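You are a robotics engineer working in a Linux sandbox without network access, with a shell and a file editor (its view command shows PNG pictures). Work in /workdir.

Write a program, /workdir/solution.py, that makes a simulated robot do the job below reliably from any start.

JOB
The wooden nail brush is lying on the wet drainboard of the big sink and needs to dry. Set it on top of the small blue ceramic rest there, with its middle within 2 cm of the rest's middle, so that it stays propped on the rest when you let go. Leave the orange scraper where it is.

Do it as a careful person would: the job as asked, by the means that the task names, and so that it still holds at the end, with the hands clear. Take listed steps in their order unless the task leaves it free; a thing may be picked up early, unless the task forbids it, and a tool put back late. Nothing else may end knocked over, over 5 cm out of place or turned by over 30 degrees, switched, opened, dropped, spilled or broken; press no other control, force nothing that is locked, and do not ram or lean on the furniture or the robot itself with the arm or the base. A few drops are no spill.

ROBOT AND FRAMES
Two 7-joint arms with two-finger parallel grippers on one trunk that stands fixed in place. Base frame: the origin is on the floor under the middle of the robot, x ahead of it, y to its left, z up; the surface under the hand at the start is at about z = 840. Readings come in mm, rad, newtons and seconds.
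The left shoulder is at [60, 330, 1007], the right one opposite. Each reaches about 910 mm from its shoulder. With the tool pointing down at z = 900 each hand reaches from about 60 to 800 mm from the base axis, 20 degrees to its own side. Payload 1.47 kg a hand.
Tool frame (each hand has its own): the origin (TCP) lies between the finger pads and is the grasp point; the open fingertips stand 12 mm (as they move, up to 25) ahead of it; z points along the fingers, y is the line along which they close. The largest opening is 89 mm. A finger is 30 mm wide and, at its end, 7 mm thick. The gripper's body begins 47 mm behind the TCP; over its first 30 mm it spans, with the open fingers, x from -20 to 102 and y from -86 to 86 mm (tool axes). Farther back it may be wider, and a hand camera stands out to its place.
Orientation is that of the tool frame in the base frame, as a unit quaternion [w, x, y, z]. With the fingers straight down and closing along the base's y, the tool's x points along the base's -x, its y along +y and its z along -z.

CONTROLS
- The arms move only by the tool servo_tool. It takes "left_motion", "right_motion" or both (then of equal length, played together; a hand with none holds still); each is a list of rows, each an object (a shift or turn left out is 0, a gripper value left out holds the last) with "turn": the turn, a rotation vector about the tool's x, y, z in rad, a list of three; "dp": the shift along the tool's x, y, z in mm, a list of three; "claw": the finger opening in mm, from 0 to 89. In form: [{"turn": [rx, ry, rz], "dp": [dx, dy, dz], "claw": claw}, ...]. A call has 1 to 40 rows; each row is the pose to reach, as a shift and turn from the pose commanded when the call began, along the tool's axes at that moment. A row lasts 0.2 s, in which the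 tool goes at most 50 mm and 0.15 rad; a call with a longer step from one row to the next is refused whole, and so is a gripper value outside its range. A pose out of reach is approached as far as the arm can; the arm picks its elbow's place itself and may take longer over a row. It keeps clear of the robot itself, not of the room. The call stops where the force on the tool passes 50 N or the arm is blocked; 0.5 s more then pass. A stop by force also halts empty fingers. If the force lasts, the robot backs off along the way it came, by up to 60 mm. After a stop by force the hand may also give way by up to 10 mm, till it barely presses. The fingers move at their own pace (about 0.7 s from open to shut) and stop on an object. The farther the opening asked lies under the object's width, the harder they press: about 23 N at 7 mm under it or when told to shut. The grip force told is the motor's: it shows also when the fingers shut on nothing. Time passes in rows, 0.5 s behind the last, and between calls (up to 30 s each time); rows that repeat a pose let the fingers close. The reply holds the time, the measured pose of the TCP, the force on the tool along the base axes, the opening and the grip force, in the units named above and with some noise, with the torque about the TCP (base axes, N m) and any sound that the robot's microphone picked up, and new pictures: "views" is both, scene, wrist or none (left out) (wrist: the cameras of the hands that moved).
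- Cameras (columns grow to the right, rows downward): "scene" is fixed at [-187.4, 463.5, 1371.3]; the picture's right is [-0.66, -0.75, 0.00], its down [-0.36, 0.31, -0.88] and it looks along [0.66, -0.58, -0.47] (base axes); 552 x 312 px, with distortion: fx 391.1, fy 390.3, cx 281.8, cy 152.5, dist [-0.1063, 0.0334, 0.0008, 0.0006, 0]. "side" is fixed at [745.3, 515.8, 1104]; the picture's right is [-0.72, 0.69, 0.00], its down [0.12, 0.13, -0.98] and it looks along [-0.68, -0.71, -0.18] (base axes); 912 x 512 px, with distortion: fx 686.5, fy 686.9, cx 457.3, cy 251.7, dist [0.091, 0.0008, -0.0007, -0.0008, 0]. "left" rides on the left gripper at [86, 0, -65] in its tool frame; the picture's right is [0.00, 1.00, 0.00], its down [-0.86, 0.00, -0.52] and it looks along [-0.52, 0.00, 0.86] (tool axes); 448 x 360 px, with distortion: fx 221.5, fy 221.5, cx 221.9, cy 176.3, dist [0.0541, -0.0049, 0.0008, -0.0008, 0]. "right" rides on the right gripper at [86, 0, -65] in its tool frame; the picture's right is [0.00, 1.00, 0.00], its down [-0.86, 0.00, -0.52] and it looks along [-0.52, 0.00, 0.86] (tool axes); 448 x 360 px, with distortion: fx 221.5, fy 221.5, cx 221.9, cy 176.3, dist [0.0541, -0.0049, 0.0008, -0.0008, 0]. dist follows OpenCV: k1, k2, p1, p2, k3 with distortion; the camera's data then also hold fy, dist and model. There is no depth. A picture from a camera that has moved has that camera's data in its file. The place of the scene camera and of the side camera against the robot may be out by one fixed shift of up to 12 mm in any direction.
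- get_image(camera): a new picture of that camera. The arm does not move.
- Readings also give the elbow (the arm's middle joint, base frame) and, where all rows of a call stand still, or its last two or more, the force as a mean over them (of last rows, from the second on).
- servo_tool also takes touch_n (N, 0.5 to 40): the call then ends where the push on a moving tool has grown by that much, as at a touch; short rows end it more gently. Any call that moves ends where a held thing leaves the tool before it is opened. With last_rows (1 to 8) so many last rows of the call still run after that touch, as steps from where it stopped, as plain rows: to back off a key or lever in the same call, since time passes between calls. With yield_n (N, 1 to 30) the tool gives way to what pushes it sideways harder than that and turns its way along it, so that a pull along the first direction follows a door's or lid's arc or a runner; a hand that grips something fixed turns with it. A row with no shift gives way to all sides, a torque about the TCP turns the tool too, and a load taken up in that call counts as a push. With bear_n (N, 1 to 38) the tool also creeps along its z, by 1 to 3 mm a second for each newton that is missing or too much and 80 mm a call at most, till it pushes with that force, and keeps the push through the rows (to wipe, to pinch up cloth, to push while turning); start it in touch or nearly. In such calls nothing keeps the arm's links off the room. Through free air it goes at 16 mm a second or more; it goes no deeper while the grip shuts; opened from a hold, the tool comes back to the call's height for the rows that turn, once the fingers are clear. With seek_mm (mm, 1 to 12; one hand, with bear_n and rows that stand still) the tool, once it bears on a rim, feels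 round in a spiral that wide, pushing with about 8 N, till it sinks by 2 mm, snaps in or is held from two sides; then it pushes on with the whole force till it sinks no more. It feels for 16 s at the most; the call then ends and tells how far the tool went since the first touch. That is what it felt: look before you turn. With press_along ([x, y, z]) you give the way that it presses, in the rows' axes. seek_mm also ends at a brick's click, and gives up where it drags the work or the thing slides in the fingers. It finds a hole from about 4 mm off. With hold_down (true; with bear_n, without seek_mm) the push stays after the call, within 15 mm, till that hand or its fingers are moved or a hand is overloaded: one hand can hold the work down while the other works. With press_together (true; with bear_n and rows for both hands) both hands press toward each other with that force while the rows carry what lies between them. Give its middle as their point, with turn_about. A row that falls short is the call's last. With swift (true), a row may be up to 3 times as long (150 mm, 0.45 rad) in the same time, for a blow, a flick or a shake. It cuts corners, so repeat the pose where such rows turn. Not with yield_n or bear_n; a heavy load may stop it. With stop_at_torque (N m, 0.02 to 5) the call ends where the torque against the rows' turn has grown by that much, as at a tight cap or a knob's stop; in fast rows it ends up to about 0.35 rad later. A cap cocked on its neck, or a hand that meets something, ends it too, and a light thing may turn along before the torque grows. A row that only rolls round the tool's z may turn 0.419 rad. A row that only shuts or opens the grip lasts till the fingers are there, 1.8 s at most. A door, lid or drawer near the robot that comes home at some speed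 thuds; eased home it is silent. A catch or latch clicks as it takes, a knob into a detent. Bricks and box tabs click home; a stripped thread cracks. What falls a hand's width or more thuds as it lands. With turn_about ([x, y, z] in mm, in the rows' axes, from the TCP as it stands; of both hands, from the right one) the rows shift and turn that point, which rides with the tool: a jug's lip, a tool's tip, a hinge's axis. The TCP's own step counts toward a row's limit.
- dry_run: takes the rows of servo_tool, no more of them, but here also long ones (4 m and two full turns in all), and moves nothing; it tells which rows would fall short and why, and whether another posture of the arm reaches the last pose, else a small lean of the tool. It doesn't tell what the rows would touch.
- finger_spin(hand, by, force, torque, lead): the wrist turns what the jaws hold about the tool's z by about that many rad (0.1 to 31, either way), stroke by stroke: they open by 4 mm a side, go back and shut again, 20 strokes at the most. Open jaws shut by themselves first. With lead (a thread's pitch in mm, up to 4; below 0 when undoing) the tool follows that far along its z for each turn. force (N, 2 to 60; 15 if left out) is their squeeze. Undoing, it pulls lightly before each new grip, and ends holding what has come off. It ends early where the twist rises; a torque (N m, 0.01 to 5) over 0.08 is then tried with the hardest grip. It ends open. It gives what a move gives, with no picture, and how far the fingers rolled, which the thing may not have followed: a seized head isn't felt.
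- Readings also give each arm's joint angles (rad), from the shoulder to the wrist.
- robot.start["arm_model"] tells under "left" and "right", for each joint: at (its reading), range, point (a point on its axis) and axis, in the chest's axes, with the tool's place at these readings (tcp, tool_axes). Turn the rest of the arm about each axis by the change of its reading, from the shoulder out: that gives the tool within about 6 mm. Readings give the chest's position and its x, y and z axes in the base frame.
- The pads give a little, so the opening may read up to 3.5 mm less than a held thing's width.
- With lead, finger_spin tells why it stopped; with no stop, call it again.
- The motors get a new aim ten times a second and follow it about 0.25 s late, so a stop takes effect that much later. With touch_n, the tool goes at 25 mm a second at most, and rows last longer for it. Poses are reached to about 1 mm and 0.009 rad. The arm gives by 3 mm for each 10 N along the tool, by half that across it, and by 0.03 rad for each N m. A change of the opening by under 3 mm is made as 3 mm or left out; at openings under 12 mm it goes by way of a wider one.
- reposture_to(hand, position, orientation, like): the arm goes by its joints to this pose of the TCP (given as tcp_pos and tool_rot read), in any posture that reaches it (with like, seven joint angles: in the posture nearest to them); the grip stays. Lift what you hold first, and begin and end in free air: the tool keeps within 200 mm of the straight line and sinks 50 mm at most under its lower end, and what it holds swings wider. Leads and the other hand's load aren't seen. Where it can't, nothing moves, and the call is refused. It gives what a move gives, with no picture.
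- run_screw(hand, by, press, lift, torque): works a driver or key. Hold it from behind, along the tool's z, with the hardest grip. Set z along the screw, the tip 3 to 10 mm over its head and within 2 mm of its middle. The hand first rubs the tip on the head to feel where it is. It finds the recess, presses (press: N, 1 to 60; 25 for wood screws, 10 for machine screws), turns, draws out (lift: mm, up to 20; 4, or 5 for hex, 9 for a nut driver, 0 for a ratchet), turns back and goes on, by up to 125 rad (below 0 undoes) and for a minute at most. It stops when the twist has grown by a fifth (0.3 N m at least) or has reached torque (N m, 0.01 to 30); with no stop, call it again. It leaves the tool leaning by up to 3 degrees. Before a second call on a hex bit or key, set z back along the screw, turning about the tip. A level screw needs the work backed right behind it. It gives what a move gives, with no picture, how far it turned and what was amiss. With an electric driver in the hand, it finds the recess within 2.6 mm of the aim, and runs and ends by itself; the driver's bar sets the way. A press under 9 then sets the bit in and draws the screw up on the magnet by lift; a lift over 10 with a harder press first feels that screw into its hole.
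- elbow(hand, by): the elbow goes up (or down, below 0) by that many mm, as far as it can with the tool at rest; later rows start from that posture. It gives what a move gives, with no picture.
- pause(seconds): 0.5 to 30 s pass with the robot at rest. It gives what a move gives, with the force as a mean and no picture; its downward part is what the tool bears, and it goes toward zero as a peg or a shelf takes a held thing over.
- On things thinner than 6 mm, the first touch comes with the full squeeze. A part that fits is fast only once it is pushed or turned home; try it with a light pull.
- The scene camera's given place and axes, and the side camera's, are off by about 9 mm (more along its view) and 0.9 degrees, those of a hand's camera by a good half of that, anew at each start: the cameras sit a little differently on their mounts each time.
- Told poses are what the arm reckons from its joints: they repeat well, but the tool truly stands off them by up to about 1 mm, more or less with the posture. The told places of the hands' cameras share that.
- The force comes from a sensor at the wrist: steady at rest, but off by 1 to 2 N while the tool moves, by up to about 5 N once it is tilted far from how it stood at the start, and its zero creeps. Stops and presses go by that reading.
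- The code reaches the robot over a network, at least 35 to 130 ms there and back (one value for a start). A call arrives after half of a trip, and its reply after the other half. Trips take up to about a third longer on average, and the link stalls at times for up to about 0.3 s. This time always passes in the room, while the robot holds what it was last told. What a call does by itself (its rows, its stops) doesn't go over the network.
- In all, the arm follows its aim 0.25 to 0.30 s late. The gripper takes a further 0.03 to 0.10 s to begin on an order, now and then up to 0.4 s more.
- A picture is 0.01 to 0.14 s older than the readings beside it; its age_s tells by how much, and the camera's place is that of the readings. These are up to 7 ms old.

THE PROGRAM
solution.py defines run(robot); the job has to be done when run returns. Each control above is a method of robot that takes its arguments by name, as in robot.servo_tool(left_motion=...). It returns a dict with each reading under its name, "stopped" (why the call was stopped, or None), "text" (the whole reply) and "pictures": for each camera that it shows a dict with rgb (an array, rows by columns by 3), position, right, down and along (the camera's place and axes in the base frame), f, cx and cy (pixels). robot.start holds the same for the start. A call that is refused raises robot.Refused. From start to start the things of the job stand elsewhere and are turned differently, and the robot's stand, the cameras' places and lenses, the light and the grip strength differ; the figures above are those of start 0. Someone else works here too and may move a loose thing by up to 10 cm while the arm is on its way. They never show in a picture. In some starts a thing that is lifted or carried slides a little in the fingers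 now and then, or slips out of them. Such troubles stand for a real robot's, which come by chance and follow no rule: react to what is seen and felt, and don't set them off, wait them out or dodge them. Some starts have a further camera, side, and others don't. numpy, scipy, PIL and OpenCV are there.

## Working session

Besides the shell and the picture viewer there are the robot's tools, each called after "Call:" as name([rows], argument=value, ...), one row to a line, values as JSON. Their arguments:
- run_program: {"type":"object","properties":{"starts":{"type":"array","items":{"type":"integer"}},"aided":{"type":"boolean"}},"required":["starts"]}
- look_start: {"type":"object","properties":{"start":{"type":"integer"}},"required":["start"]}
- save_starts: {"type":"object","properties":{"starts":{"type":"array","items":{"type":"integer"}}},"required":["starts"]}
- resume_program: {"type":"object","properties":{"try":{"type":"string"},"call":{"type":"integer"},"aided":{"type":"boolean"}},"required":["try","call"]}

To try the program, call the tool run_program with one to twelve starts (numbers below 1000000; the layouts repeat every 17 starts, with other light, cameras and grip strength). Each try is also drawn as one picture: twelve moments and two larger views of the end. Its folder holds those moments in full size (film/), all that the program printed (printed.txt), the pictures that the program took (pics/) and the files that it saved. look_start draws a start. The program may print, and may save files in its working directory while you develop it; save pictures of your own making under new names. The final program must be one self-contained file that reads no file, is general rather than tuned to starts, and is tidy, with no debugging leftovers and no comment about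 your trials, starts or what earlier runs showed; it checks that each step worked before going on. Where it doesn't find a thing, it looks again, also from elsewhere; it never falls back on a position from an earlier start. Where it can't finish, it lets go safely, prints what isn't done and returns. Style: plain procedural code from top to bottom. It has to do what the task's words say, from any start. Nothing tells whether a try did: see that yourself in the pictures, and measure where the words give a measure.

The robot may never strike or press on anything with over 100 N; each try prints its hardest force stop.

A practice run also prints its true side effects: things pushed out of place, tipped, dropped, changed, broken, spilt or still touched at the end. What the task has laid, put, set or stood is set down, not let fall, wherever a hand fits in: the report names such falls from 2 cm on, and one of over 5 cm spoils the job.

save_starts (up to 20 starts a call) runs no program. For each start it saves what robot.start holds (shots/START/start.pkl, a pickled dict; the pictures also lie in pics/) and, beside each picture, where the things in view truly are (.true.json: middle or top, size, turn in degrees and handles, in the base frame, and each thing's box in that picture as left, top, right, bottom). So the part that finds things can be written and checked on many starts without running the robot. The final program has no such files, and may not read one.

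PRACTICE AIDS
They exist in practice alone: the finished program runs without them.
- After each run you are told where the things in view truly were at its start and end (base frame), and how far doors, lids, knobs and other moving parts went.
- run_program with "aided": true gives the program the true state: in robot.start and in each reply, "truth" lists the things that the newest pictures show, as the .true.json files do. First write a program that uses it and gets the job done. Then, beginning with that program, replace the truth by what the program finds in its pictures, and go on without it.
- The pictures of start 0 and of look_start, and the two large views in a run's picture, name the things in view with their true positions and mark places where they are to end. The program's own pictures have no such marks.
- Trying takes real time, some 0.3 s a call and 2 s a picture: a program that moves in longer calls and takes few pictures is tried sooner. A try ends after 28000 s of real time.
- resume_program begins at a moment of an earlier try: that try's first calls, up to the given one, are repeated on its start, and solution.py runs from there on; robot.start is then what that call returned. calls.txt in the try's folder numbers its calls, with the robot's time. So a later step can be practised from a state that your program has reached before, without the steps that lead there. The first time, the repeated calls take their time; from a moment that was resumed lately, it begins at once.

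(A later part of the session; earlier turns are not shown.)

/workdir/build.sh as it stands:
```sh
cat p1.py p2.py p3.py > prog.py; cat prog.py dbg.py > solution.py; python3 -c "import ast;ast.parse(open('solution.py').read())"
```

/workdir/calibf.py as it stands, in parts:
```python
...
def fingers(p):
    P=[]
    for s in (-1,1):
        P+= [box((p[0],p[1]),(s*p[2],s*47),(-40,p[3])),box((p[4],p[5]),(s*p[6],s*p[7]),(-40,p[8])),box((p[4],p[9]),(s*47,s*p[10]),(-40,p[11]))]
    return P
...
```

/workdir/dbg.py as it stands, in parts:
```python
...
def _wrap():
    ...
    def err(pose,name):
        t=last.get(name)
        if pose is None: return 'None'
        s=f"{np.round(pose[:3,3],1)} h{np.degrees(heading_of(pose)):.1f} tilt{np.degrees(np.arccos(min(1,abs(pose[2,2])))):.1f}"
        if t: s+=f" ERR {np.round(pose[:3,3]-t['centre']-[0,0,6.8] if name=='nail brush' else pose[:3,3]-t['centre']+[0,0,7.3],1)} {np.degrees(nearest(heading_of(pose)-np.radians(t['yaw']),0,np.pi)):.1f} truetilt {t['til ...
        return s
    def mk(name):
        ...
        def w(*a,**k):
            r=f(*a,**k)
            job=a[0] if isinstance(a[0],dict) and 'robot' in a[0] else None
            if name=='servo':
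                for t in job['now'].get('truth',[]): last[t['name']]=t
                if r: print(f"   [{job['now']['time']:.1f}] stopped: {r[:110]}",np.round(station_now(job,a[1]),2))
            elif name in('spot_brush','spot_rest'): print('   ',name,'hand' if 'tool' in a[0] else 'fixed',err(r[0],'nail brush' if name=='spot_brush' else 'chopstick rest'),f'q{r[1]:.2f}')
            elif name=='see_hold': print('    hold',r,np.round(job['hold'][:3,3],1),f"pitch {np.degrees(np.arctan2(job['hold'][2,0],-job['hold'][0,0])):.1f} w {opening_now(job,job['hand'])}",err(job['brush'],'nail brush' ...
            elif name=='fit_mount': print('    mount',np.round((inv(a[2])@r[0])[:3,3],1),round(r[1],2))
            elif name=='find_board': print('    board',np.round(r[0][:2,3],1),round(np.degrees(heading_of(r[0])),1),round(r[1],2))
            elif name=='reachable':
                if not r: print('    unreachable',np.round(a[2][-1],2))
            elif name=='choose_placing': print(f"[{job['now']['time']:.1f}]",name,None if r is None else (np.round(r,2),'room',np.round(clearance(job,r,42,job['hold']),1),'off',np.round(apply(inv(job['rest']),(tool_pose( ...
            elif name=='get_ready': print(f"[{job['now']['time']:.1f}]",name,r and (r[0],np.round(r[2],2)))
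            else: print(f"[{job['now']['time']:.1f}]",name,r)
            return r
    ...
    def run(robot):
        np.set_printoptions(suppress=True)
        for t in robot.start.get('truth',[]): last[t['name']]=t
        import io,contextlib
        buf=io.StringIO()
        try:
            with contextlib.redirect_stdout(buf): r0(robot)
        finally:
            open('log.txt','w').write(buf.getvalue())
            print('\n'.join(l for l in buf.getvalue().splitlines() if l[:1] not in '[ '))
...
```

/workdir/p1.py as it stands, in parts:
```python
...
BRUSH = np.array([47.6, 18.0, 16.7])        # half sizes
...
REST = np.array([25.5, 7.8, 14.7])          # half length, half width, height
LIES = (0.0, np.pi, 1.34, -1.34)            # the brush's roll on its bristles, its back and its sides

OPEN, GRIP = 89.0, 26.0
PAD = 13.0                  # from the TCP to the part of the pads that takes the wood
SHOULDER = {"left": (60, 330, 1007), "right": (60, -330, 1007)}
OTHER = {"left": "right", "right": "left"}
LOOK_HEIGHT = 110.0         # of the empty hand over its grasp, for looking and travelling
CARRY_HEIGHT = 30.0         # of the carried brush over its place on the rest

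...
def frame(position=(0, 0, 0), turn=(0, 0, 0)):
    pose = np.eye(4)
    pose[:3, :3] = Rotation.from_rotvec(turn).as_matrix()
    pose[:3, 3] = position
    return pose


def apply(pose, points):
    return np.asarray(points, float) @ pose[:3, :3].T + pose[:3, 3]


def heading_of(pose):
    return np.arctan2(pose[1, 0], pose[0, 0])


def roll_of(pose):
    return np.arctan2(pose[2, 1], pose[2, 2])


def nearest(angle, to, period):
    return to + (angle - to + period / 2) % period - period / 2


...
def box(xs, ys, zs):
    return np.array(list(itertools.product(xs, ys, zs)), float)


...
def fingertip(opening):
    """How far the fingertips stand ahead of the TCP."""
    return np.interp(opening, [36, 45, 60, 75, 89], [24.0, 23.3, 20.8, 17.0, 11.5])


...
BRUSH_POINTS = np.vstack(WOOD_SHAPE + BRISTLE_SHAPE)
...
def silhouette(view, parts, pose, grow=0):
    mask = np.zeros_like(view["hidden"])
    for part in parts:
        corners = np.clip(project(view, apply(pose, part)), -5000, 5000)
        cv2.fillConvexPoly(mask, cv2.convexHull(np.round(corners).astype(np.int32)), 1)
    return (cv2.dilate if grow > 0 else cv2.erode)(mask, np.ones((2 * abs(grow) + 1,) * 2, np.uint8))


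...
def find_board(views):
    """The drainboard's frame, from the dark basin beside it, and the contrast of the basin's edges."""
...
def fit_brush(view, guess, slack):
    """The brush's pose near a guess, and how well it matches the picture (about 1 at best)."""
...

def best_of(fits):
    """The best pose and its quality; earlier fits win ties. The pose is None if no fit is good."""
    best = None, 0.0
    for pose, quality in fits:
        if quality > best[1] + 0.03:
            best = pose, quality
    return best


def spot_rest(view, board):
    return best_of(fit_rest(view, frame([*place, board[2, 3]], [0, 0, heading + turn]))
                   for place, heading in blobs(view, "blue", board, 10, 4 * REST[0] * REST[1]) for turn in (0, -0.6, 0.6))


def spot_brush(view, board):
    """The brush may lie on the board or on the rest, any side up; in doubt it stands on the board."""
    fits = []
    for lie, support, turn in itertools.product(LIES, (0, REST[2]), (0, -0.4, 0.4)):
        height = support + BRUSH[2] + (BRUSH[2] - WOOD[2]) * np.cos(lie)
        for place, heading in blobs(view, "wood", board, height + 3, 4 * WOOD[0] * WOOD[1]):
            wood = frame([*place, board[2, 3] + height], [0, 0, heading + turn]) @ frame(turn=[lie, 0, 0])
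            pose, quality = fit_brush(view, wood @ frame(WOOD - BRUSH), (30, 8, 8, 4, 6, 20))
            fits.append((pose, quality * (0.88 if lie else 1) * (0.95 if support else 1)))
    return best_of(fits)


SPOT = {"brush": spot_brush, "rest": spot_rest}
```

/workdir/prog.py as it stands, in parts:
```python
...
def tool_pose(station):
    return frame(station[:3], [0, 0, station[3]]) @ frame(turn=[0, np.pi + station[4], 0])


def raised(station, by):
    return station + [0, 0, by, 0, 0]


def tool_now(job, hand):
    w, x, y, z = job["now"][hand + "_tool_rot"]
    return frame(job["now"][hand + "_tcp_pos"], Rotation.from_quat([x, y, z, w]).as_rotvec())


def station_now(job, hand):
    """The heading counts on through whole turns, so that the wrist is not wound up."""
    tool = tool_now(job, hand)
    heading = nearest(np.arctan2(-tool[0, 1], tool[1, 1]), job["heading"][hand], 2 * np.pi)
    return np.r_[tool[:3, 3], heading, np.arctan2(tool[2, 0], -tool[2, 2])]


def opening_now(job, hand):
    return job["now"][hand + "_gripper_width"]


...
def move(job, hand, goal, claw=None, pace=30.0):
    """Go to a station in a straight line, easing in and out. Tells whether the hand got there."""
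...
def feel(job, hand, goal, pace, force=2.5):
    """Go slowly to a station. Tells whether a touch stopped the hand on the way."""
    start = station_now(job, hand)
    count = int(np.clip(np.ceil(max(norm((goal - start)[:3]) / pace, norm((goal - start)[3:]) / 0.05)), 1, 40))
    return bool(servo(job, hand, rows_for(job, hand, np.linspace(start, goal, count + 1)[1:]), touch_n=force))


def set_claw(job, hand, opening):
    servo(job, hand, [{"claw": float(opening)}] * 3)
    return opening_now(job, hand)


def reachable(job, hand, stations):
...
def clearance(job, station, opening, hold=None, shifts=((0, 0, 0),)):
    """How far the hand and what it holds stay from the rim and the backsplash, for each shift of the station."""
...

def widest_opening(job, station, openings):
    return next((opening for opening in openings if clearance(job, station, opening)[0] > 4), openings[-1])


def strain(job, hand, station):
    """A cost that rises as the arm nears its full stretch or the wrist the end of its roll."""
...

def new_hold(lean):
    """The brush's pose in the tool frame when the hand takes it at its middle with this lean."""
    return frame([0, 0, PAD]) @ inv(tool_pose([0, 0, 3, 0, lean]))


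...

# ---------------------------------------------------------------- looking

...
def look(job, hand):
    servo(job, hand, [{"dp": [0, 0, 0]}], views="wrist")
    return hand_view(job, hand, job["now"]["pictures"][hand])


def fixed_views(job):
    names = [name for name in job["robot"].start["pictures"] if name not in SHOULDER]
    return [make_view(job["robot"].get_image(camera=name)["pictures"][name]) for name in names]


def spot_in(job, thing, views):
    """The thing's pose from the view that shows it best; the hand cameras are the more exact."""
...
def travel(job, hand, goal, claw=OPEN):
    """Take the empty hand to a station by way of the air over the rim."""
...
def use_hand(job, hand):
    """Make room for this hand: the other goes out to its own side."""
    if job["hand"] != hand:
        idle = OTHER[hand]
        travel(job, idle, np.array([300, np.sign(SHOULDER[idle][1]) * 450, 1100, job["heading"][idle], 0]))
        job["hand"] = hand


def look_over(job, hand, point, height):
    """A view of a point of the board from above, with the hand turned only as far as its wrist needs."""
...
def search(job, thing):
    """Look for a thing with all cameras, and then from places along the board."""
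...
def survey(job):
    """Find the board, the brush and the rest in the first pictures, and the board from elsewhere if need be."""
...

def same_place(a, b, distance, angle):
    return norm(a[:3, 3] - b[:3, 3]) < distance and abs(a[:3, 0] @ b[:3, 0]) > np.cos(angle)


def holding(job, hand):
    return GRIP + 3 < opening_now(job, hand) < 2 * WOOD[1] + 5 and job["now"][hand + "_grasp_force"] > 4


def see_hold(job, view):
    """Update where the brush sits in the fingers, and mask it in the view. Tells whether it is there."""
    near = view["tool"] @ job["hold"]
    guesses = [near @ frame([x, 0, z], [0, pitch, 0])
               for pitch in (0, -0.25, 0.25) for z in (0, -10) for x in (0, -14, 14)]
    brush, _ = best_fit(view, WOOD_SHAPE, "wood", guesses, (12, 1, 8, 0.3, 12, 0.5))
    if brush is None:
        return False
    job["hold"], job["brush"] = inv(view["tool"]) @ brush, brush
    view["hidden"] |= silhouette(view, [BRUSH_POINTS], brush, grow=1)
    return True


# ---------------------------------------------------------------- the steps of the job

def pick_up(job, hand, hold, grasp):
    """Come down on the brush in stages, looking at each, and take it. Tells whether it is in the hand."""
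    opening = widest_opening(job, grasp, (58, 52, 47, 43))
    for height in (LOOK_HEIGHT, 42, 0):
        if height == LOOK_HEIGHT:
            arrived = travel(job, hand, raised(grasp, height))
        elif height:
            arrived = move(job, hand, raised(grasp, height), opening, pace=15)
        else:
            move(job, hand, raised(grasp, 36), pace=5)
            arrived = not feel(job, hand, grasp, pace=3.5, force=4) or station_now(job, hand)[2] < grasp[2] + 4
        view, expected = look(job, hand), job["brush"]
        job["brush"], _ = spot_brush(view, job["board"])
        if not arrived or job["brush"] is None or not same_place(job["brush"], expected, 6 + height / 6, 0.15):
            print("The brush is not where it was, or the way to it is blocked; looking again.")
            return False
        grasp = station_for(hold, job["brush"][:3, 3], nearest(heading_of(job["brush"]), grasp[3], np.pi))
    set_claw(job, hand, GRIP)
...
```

```bash
cd /workdir && python3 - <<'EOF'
s=open('p1.py').read()
def rep(a,b):
    global s
    assert s.count(a)==1,(a,s.count(a))
    s=s.replace(a,b)
rep("LIES = (0.0, np.pi, 1.34, -1.34)            #","LIES = (0.0, np.pi, 1.45, -1.45)            #")
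rep("CARRY_HEIGHT = 30.0 ","CARRY_HEIGHT = 16.0 ")
rep("LOOK_HEIGHT = 110.0","LOOK_HEIGHT = 120.0")
rep('''def best_of(fits):''','''def best_of(fits, enough=0.9):''')
rep('''            best = pose, quality
    return best
''','''            best = pose, quality
        if quality > enough:
            break
    return best
''')
rep('''    fits = []
    for lie, support, turn''','''    fits = []
    for lie, support, turn''')
rep("    return best_of(fits)\n","    return best_of(fits, enough=np.inf)\n")
rep('''def nearest(angle''','''def on_its_side(brush):
    return abs(brush[2, 2]) < 0.7


def nearest(angle''')
open('p1.py','w').write(s)

s=open('p3.py').read()
i=s.index('def new_hold('); j=s.index('# ---------------------------------------------------------------- looking')
s=s[:i]+'''def new_hold(lean, gap, shift):
    """The brush's pose in the tool frame for a grasp with this lean, gap under the fingertips and shift off its middle."""
    pad_height = gap + (fingertip(2 * BRUSH[1]) - PAD) * np.cos(lean) + 15 * np.sin(lean)
    return frame([0, 0, PAD]) @ inv(tool_pose([-shift, 0, pad_height - BRUSH[2], 0, lean]))


def station_for(hold, middle, heading):
    """The station at which the held brush lies level, with its middle here."""
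    station = np.array([0, 0, 0, heading, np.arctan(hold[2, 0] / hold[0, 0])])
    station[:3] = middle - apply(tool_pose(station), hold[:3, 3])
    return station


def viewpoint(job, station, aside=0):
    """Over a station on the rest and drawn back, so that the camera sees the rest past the brush."""
    place = apply(frame(job["rest"][:3, 3], [0, 0, station[3]]), [68 + 47 * station[4], aside, 0])
    return np.r_[place[:2], station[2] + CARRY_HEIGHT, station[3:]]


def placings(job, hand, hold):
    """Costs and stations for laying the brush on the rest.

    Best is centred and lengthwise, or crosswise for a brush on its side. Near the rim or the end of
    the reach it may go askew or a little off centre.
    """
    rest = job["rest"]
    offsets = box(np.linspace(-12, 12, 9), np.linspace(-3, 3, 5), [0])
    shifts = offsets @ rest[:3, :3].T
    middle = apply(rest, [0, 0, REST[2] + BRUSH[2]])
    first = nearest(heading_of(rest), job["heading"][hand], np.pi)
    options = []
    for skew in np.radians(np.arange(-360, 361, 10)):
        station = station_for(hold, middle, first + skew)
        cost = strain(job, hand, station) + strain(job, hand, viewpoint(job, station))
        cost += 60 * abs(np.cos(skew)) if on_its_side(job["brush"]) else 14 * abs(np.sin(skew))
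        if cost < 150:
            room = clearance(job, station, 42, hold, shifts) - job["margin"]
            costs = cost + abs(offsets) @ [0.7, 3.5, 0] + 2 * np.maximum(10 - room, 0) + 10 * np.maximum(2 - room, 0)
            options.append((costs.min(), station + np.r_[shifts[costs.argmin()], 0, 0]))
    return options


def grasps(job, hand):
    """Plans for the whole job with this hand, best first: cost, hold, grasp station and station on the rest."""
    brush, heading = job["brush"], job["heading"][hand]
    gaps = (6, 10) if brush[2, 2] < -0.7 else (7, 17)
    plans = []
    for shift, lean, gap in itertools.product((0, 18, 32), (0.0, 0.25, 0.45, 0.62), gaps):
        hold, base_cost = new_hold(lean, gap, shift), shift + 40 * lean + 1.5 * gap
        if plans and base_cost > min(plan[0] for plan in plans):
            continue
        ends = placings(job, hand, hold)
        for half_turns in range(-2, 3):
            grasp = station_for(hold, brush[:3, 3], nearest(heading_of(brush), heading, np.pi) + half_turns * np.pi)
            cost = (base_cost + 2 * abs(grasp[3] - heading)
                    + strain(job, hand, grasp) + strain(job, hand, raised(grasp, LOOK_HEIGHT))
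                    + 4 * max(8 - clearance(job, grasp, 46)[0], 0) + 15 * max(2 - room_at_rest(job, grasp, 50), 0))
            plans += [(cost + end_cost + 3 * abs(end[3] - grasp[3]), hold, grasp, end) for end_cost, end in ends]
    return sorted((plan for plan in plans if plan[0] < 400), key=lambda plan: plan[0])


def choose_grasp(job, hand):
    for _, hold, grasp, end in grasps(job, hand)[:40]:
        if reachable(job, hand, [raised(grasp, LOOK_HEIGHT), grasp, raised(grasp, 60), viewpoint(job, end), end]):
            return hold, grasp
    return None


def choose_placing(job, hand):
    heading = job["heading"][hand]
    options = sorted(placings(job, hand, job["hold"]), key=lambda option: option[0] + 6 * abs(option[1][3] - heading))
    return next((end for _, end in options[:20] if reachable(job, hand, [viewpoint(job, end), end])), None)


'''+s[j:]
rep('''def widest_opening(job, station, openings):
    return next((opening for opening in openings if clearance(job, station, opening)[0] > 4), openings[-1])
''','''def room_at_rest(job, station, opening):
    """How far the fingers, and the gap between them, stay from the rest."""
    top = box(np.linspace(-REST[0], REST[0], 9), (-REST[1], REST[1]), [REST[2]])
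    x, y, z = apply(inv(tool_pose(station)) @ job["rest"], top).T
    return np.max([abs(x) - 15, abs(y) - opening / 2 - 9, z - fingertip(opening)], 0).min()


def widest_opening(job, station, openings):
    return next((opening for opening in openings
                 if clearance(job, station, opening)[0] > 4 and room_at_rest(job, station, opening) > 1), openings[-1])
''')
i=s.index('def same_place(')
s=s[:i]+'''def same_place(a, b, distance, angle):
    return (norm(a[:3, 3] - b[:3, 3]) < distance and abs(a[:3, 0] @ b[:3, 0]) > np.cos(angle)
            and a[:3, 2] @ b[:3, 2] > 0.7)


def rest_has_moved(job, view):
    """Take the rest's pose from a view that shows it well. Tells whether it is no longer where it was."""
    expected, (rest, quality) = job["rest"], spot_rest(view, job["board"])
    if quality > 0.7:
        job["rest"] = rest
    return not same_place(job["rest"], expected, 10, 0.3)


def holding(job, hand):
    return GRIP + 3 < opening_now(job, hand) < 2 * BRUSH[1] + 5 and job["now"][hand + "_grasp_force"] > 4


def look_at_hold(job, hand):
    """Update where the brush sits in the fingers. Gives the view with the brush masked, or None if it is not there."""
    if not holding(job, hand):
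        return None
    view = look(job, hand)
    tool, middle = view["tool"], job["hold"][:3, 3]
    slack = (12, 8, 2, 2, 0.5, 12) if on_its_side(tool @ job["hold"]) else (12, 1, 8, 0.3, 12, 0.5)
    guesses = [tool @ frame(middle + [x, 0, z], [0, pitch, 0]) @ frame(-middle) @ job["hold"]
               for pitch in (0, -0.25, 0.25, -0.5, 0.5) for z in (0, 9, 18) for x in (0, -14, 14)]
    brush, _ = best_of(fit_brush(view, guess, slack) for guess in guesses)
    if brush is None or not holding(job, hand):
        return None
    job["hold"], job["brush"] = inv(tool) @ brush, brush
    view["hidden"] |= silhouette(view, [BRUSH_POINTS], brush, grow=1)
    return view


# ---------------------------------------------------------------- the steps of the job

def pick_up(job, hand, hold, grasp):
    """Come down on the brush in stages, looking at each, and take it. Tells whether it is in the hand."""
    opening = widest_opening(job, grasp, (58, 52, 47, 43))
    for height in (LOOK_HEIGHT, 48, 0):
        if height == LOOK_HEIGHT:
            arrived = travel(job, hand, raised(grasp, height))
        elif height:
            arrived = move(job, hand, raised(grasp, height), opening, pace=15)
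        else:
            move(job, hand, raised(grasp, 42), pace=5)
            arrived = not feel(job, hand, grasp, pace=3.5, force=4) or station_now(job, hand)[2] < grasp[2] + 4
        view, expected = look(job, hand), job["brush"]
        job["brush"], _ = spot_brush(view, job["board"])
        if (rest_has_moved(job, view) or not arrived or job["brush"] is None
                or not same_place(job["brush"], expected, 7 + height / 6, 0.15)):
            print("Things are not where they were, or the way to the brush is blocked; planning anew.")
            return False
        grasp = station_for(hold, job["brush"][:3, 3], nearest(heading_of(job["brush"]), grasp[3], np.pi))
    set_claw(job, hand, GRIP)
    seen = (inv(tool_now(job, hand) @ hold) @ job["brush"])[:3, :3]
    squared = max(Rotation.create_group("O"), key=lambda turn: (turn.as_matrix() * seen).sum())
    job["hold"], job["origin"] = hold @ frame(turn=squared.as_rotvec()), station_now(job, hand)
    if look_at_hold(job, hand):
        return True
    print("The fingers did not get the brush; trying again.")
    set_claw(job, hand, opening)
    job["hold"] = job["brush"] = None
    return False


def carry(job, hand, goal):
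    """Carry the brush to a station, no higher than it takes to clear the rest and the rim."""
    start = station_now(job, hand)
    for extra in (0, 12, 24, 36, 50):
        path = np.linspace(raised(start, goal[2] + extra - start[2]), raised(goal, extra), 15)
        if min(clearance(job, station, 2 * BRUSH[1], job["hold"])[0] for station in path) > 5:
            break
    if path[0][2] > start[2] + 3:
        move(job, hand, path[0], pace=10)
    return holding(job, hand) and move(job, hand, path[-1], pace=20) and holding(job, hand)


def confirm_rest(job, view):
    """Tells whether the view past the held brush shows the rest where it was expected."""
    expected, (rest, quality) = job["rest"], spot_rest(view, job["board"])
    if rest is None:
        print("The rest is not in sight; looking for it.")
        rest = spot_in(job, "rest", fixed_views(job))
    if rest is not None:
        job["rest"] = rest
    return quality > 0 and same_place(rest, expected, 15 if quality > 0.6 else 3, 0.3)


def over_rest(job, brush):
    """Whether the brush lies level, with its middle well inside the rest's top and at the height of lying on it."""
    x, y, z = apply(inv(job["rest"]), brush[:3, 3])
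    askew = min(abs(nearest(roll_of(brush), lie, 2 * np.pi) - lie) for lie in LIES)
    return abs(x) < 16 and abs(y) < 5.5 and abs(z - REST[2] - BRUSH[2]) < 6 and abs(brush[2, 0]) < 0.12 and askew < 0.2


def lower_onto_rest(job, hand, end):
    """Lower the brush till it touches. Tells whether it is the rest that bears it, in the right place."""
    middle = (tool_pose(end) @ job["hold"])[:3, 3]
    view = carry(job, hand, raised(end, CARRY_HEIGHT)) and look_at_hold(job, hand)
    if not view or rest_has_moved(job, view):
        return False
    end = station_for(job["hold"], middle, end[3])
    move(job, hand, raised(end, max(station_now(job, hand)[2] - end[2], 10)), pace=5)
    touched = feel(job, hand, raised(end, 5), pace=3) or feel(job, hand, raised(end, -7), pace=0.8, force=2)
    if not look_at_hold(job, hand):
        return False
    if touched and job["brush"][2, 3] > middle[2] + 4:
        job["margin"] += 3
        return False
    return touched and over_rest(job, job["brush"])


def let_go(job, hand):
    """Open a little and see whether the brush stays put; if it tips, take hold of it again."""
    before = job["brush"]
    set_claw(job, hand, widest_opening(job, station_now(job, hand), (48, 45, 42)))
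    after, quality = fit_brush(look(job, hand), before, (6, 6, 3, 4, 8, 6))
    if quality and same_place(after, before, 6 if on_its_side(before) else 3, 0.1) and over_rest(job, after):
        job["hold"] = None
        return True
    print("The brush does not stay put; taking hold of it again.")
    set_claw(job, hand, GRIP)
    return False


def set_on_rest(job, hand):
    """Bring the held brush to the rest and leave it there. Tells whether that worked."""
    for aside in (0, 0, 25, -25, 0, 0):
        end = choose_placing(job, hand)
        if end is None:
            return False
        carry(job, hand, viewpoint(job, end, aside))
        view = look_at_hold(job, hand)
        if view is None:
            return False
        if confirm_rest(job, view):
            end = choose_placing(job, hand)
            if end is not None and lower_onto_rest(job, hand, end) and let_go(job, hand):
                return True
            if not holding(job, hand):
                return False
    job["rest_in_doubt"] = True
    return False


def put_back(job, hand):
    """Set the brush down where it was taken, if it is still in the hand, and open the fingers."""
    if holding(job, hand):
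        print("Setting the brush down again.")
        origin = job["origin"]
        if carry(job, hand, raised(origin, REST[2] + CARRY_HEIGHT)):
            feel(job, hand, raised(origin, -20), pace=2)
    else:
        print("The brush has slipped out of the fingers; looking for it.")
    set_claw(job, hand, widest_opening(job, station_now(job, hand), (52, 47, 43)))
    job["hold"] = job["brush"] = None


def draw_back(job, hand):
    """Lift the empty hand straight up to where it overlooks the place under it."""
    here = station_now(job, hand)
    rise = job["board"][2, 3] + 30 + LOOK_HEIGHT - here[2]
    if rise > 80:
        move(job, hand, raised(here, 36), pace=6)
    if rise > 0:
        move(job, hand, raised(here, rise), pace=15)
    set_claw(job, hand, OPEN)


def stays_on_rest(job, hand):
    """Wait, and see whether the brush lies on the rest."""
    job["robot"].pause(seconds=1.5)
    view = look(job, hand)
    job["brush"], _ = spot_brush(view, job["board"])
    rest_has_moved(job, view)
    return job["brush"] is not None and over_rest(job, job["brush"])


def get_ready(job):
    """Choose the hand and its grasp. A hand that is new to the job first takes a look over the board."""
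    plans = {hand: grasps(job, hand) for hand in SHOULDER}
    hands = sorted((hand for hand in plans if plans[hand]), key=lambda hand: plans[hand][0][0] + 25 * (hand != job["hand"]))
    for hand in hands:
        use_hand(job, hand)
        if hand not in job["checked"]:
            job["checked"].add(hand)
            view = look_over(job, hand, apply(job["board"], [220, -195, 0]), 200)
            job["overviews"].append(view)
            job["board"], _ = find_board(job["overviews"])
            for thing in SPOT:
                pose, quality = SPOT[thing](view, job["board"])
                if quality > 0.75:
                    job[thing] = pose
        plan = choose_grasp(job, hand)
        if plan is not None:
            return hand, *plan
    return None


def do_job(job):
    """Returns what is not done, or None."""
    if not survey(job):
        return "the drainboard was not found"
    for _ in range(12):
        if job.pop("rest_in_doubt", False):
            job["rest"] = None
        for thing in SPOT:
            if job[thing] is None and not search(job, thing):
                return f"the {thing} was not found"
        plan = get_ready(job)
        if plan is None:
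            return "neither hand reaches both the brush and the rest"
        hand, hold, grasp = plan
        placed = pick_up(job, hand, hold, grasp) and set_on_rest(job, hand)
        if job["hold"] is not None:
            put_back(job, hand)
        draw_back(job, hand)
        if placed and stays_on_rest(job, hand):
            return None
    return "the brush could not be set on the rest"


def run(robot):
    job = {"robot": robot, "now": robot.start, "heading": {"left": 0.0, "right": 0.0}, "mounts": {},
           "hand": None, "checked": set(), "hold": None, "margin": 0.0}
    try:
        trouble = do_job(job)
    except robot.Refused as refusal:
        trouble = f"a move was refused ({refusal})"
        if job["hold"] is not None:
            put_back(job, job["hand"])
    if job["hand"]:
        draw_back(job, job["hand"])
        move(job, job["hand"], raised(station_now(job, job["hand"]), 30))
    print(f"Not done: {trouble}." if trouble else "The brush lies on the rest.")
'''
open('p3.py','w').write(s)

s=open('dbg.py').read()
s=s.replace("pose[:3,3]-t['centre']-[0,0,6.8] if","pose[:3,3]-t['centre'] if")
s=s.replace('''tilt{np.degrees(np.arccos(min(1,abs(pose[2,2])))):.1f}"''','''roll{np.degrees(roll_of(pose)):.1f} pitch{np.degrees(np.arcsin(pose[2,0])):.1f}"''')
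s=s.replace('''name=='see_hold': print('    hold',r,''','''name=='look_at_hold': print('    hold',r is not None,''')
s=s.replace("np.arctan2(job['hold'][2,0],-job['hold'][0,0])","np.arctan(job['hold'][2,0]/job['hold'][0,0])")
s=s.replace("see_hold","look_at_hold")
s=s.replace("r and (r[0],np.round(r[2],2))","r and (r[0],np.round(r[2],2),np.round(r[1][:3,3],1))")
s=s.replace('''            else: print(f"[{job['now']['time']:.1f}]",name,r)''','''            elif name=='carry': print(f"[{job['now']['time']:.1f}]",name,r,np.round(station_now(job,a[1]),2))
            else: print(f"[{job['now']['time']:.1f}]",name,r)''')
open('dbg.py','w').write(s)
EOF
sh build.sh; python3 -c "
from prog import *
for l in (0,.45):
    h=new_hold(l,7,18); print(np.round(h,2)); s=station_for(h,np.array([0,0,16.7]),0); print(np.round(s,2), np.round(tool_pose(s)@h,2), apply(tool_pose(s),box((-15,15),[0],[24])))
"
```

```text
[[ -1.    0.   -0.  -18. ]
 [  0.    1.    0.    0. ]
 [  0.    0.   -1.   14.3]
 [  0.    0.    0.    1. ]]
[-18.   0.  31.   0.  -0.] [[ 1.   0.   0.   0. ]
 [ 0.   1.   0.   0. ]
 [ 0.   0.   1.  16.7]
 [ 0.   0.   0.   1. ]] [[ -3.   0.   7.]
 [-33.   0.   7.]]
[[ -0.9    0.     0.43 -19.14]
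 [  0.     1.     0.     0.  ]
 [ -0.43   0.    -0.9   11.23]
 [  0.     0.     0.     1.  ]]
[-12.35   0.    35.14   0.     0.45] [[ 1.   0.  -0.   0. ]
 [ 0.   1.   0.   0. ]
 [-0.   0.   1.  16.7]
 [ 0.   0.   0.   1. ]] [[ -9.27791434   0.           7.        ]
 [-36.29132741   0.          20.04896602]]
```

```bash
cd /workdir && python3 - <<'EOF'
s=open('dbg.py').read()
s=s.replace('''        np.set_printoptions(suppress=True)
''','''        np.set_printoptions(suppress=True)
        if robot.start['time']>0.5:
            class P:
                def __init__(s,r): s.r=r
                def __getattr__(s,n): return getattr(s.r,n)
            real=robot; robot=P(real)
            robot.start=real.servo_tool(left_motion=[{"dp":[0,0,0]}],right_motion=[{"dp":[0,0,0]}],views="both")
''')
open('dbg.py','w').write(s)
EOF
sh build.sh
```

```text
(no output)
```

Call:
resume_program(try="runs/009_start0", call=27, aided=true)

```text
start 0: the program ran to its end; ended at 338 s after 195 calls; force stops 0; side effects: none; picture: runs/012_start0/film.png
truly, at the start (base frame, mm): nail brush middle [333.0, -35.0, 857.0], turned -180.0 degrees; chopstick rest middle [359.0, 134.0, 847.0], turned -17.0 degrees; dough scraper middle [549.0, 20.0, 841.0], turned 180.0 degrees
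truly, at the end (base frame, mm): nail brush middle [341.0, 150.0, 873.0], turned -92.0 degrees; chopstick rest middle [341.0, 149.0, 847.0], turned -1.0 degrees; dough scraper middle [549.0, 20.0, 841.0], turned 180.0 degrees
The brush has slipped out of the fingers; looking for it.
Things are not where they were, or the way to the brush is blocked; planning anew.
The brush has slipped out of the fingers; looking for it.
Setting the brush down again.
Things are not where they were, or the way to the brush is blocked; planning anew.
The brush lies on the rest.
```

Call:
resume_program(try="runs/008_start16", call=23, aided=true)

```text
start 16: the program ran to its end; ended at 93 s after 35 calls; force stops 0; side effects: none; picture: runs/013_start16/film.png
truly, at the start (base frame, mm): nail brush middle [428.0, 181.0, 857.0], turned -180.0 degrees; chopstick rest middle [377.0, 64.0, 847.0], turned -104.0 degrees; dough scraper middle [570.0, -74.0, 841.0], turned 180.0 degrees
truly, at the end (base frame, mm): nail brush middle [376.0, 63.0, 872.0], turned 75.0 degrees; chopstick rest middle [377.0, 64.0, 847.0], turned -104.0 degrees; dough scraper middle [570.0, -74.0, 841.0], turned 180.0 degrees
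truly, parts that move: sanitize bay drain poppet slides from 0 (shut) to 22 (open) mm: -0 at the start, -0 to -0 on the way, -0 at the end
The brush lies on the rest.
```

Call:
run_program(starts=[16], aided=true)

```text
start 16: the program ran to its end; ended at 63 s after 35 calls; force stops 0; side effects: none; picture: runs/014_start16/film.png
truly, at the start (base frame, mm): nail brush middle [428.0, 181.0, 857.0], turned -180.0 degrees; chopstick rest middle [377.0, 64.0, 847.0], turned -104.0 degrees; dough scraper middle [570.0, -74.0, 841.0], turned 180.0 degrees
truly, at the end (base frame, mm): nail brush middle [377.0, 65.0, 872.0], turned 77.0 degrees; chopstick rest middle [377.0, 64.0, 847.0], turned -104.0 degrees; dough scraper middle [570.0, -74.0, 841.0], turned 180.0 degrees
truly, parts that move: sanitize bay drain poppet slides from 0 (shut) to 22 (open) mm: -0 at the start, -0 to -0 on the way, -0 at the end
The brush lies on the rest.
```

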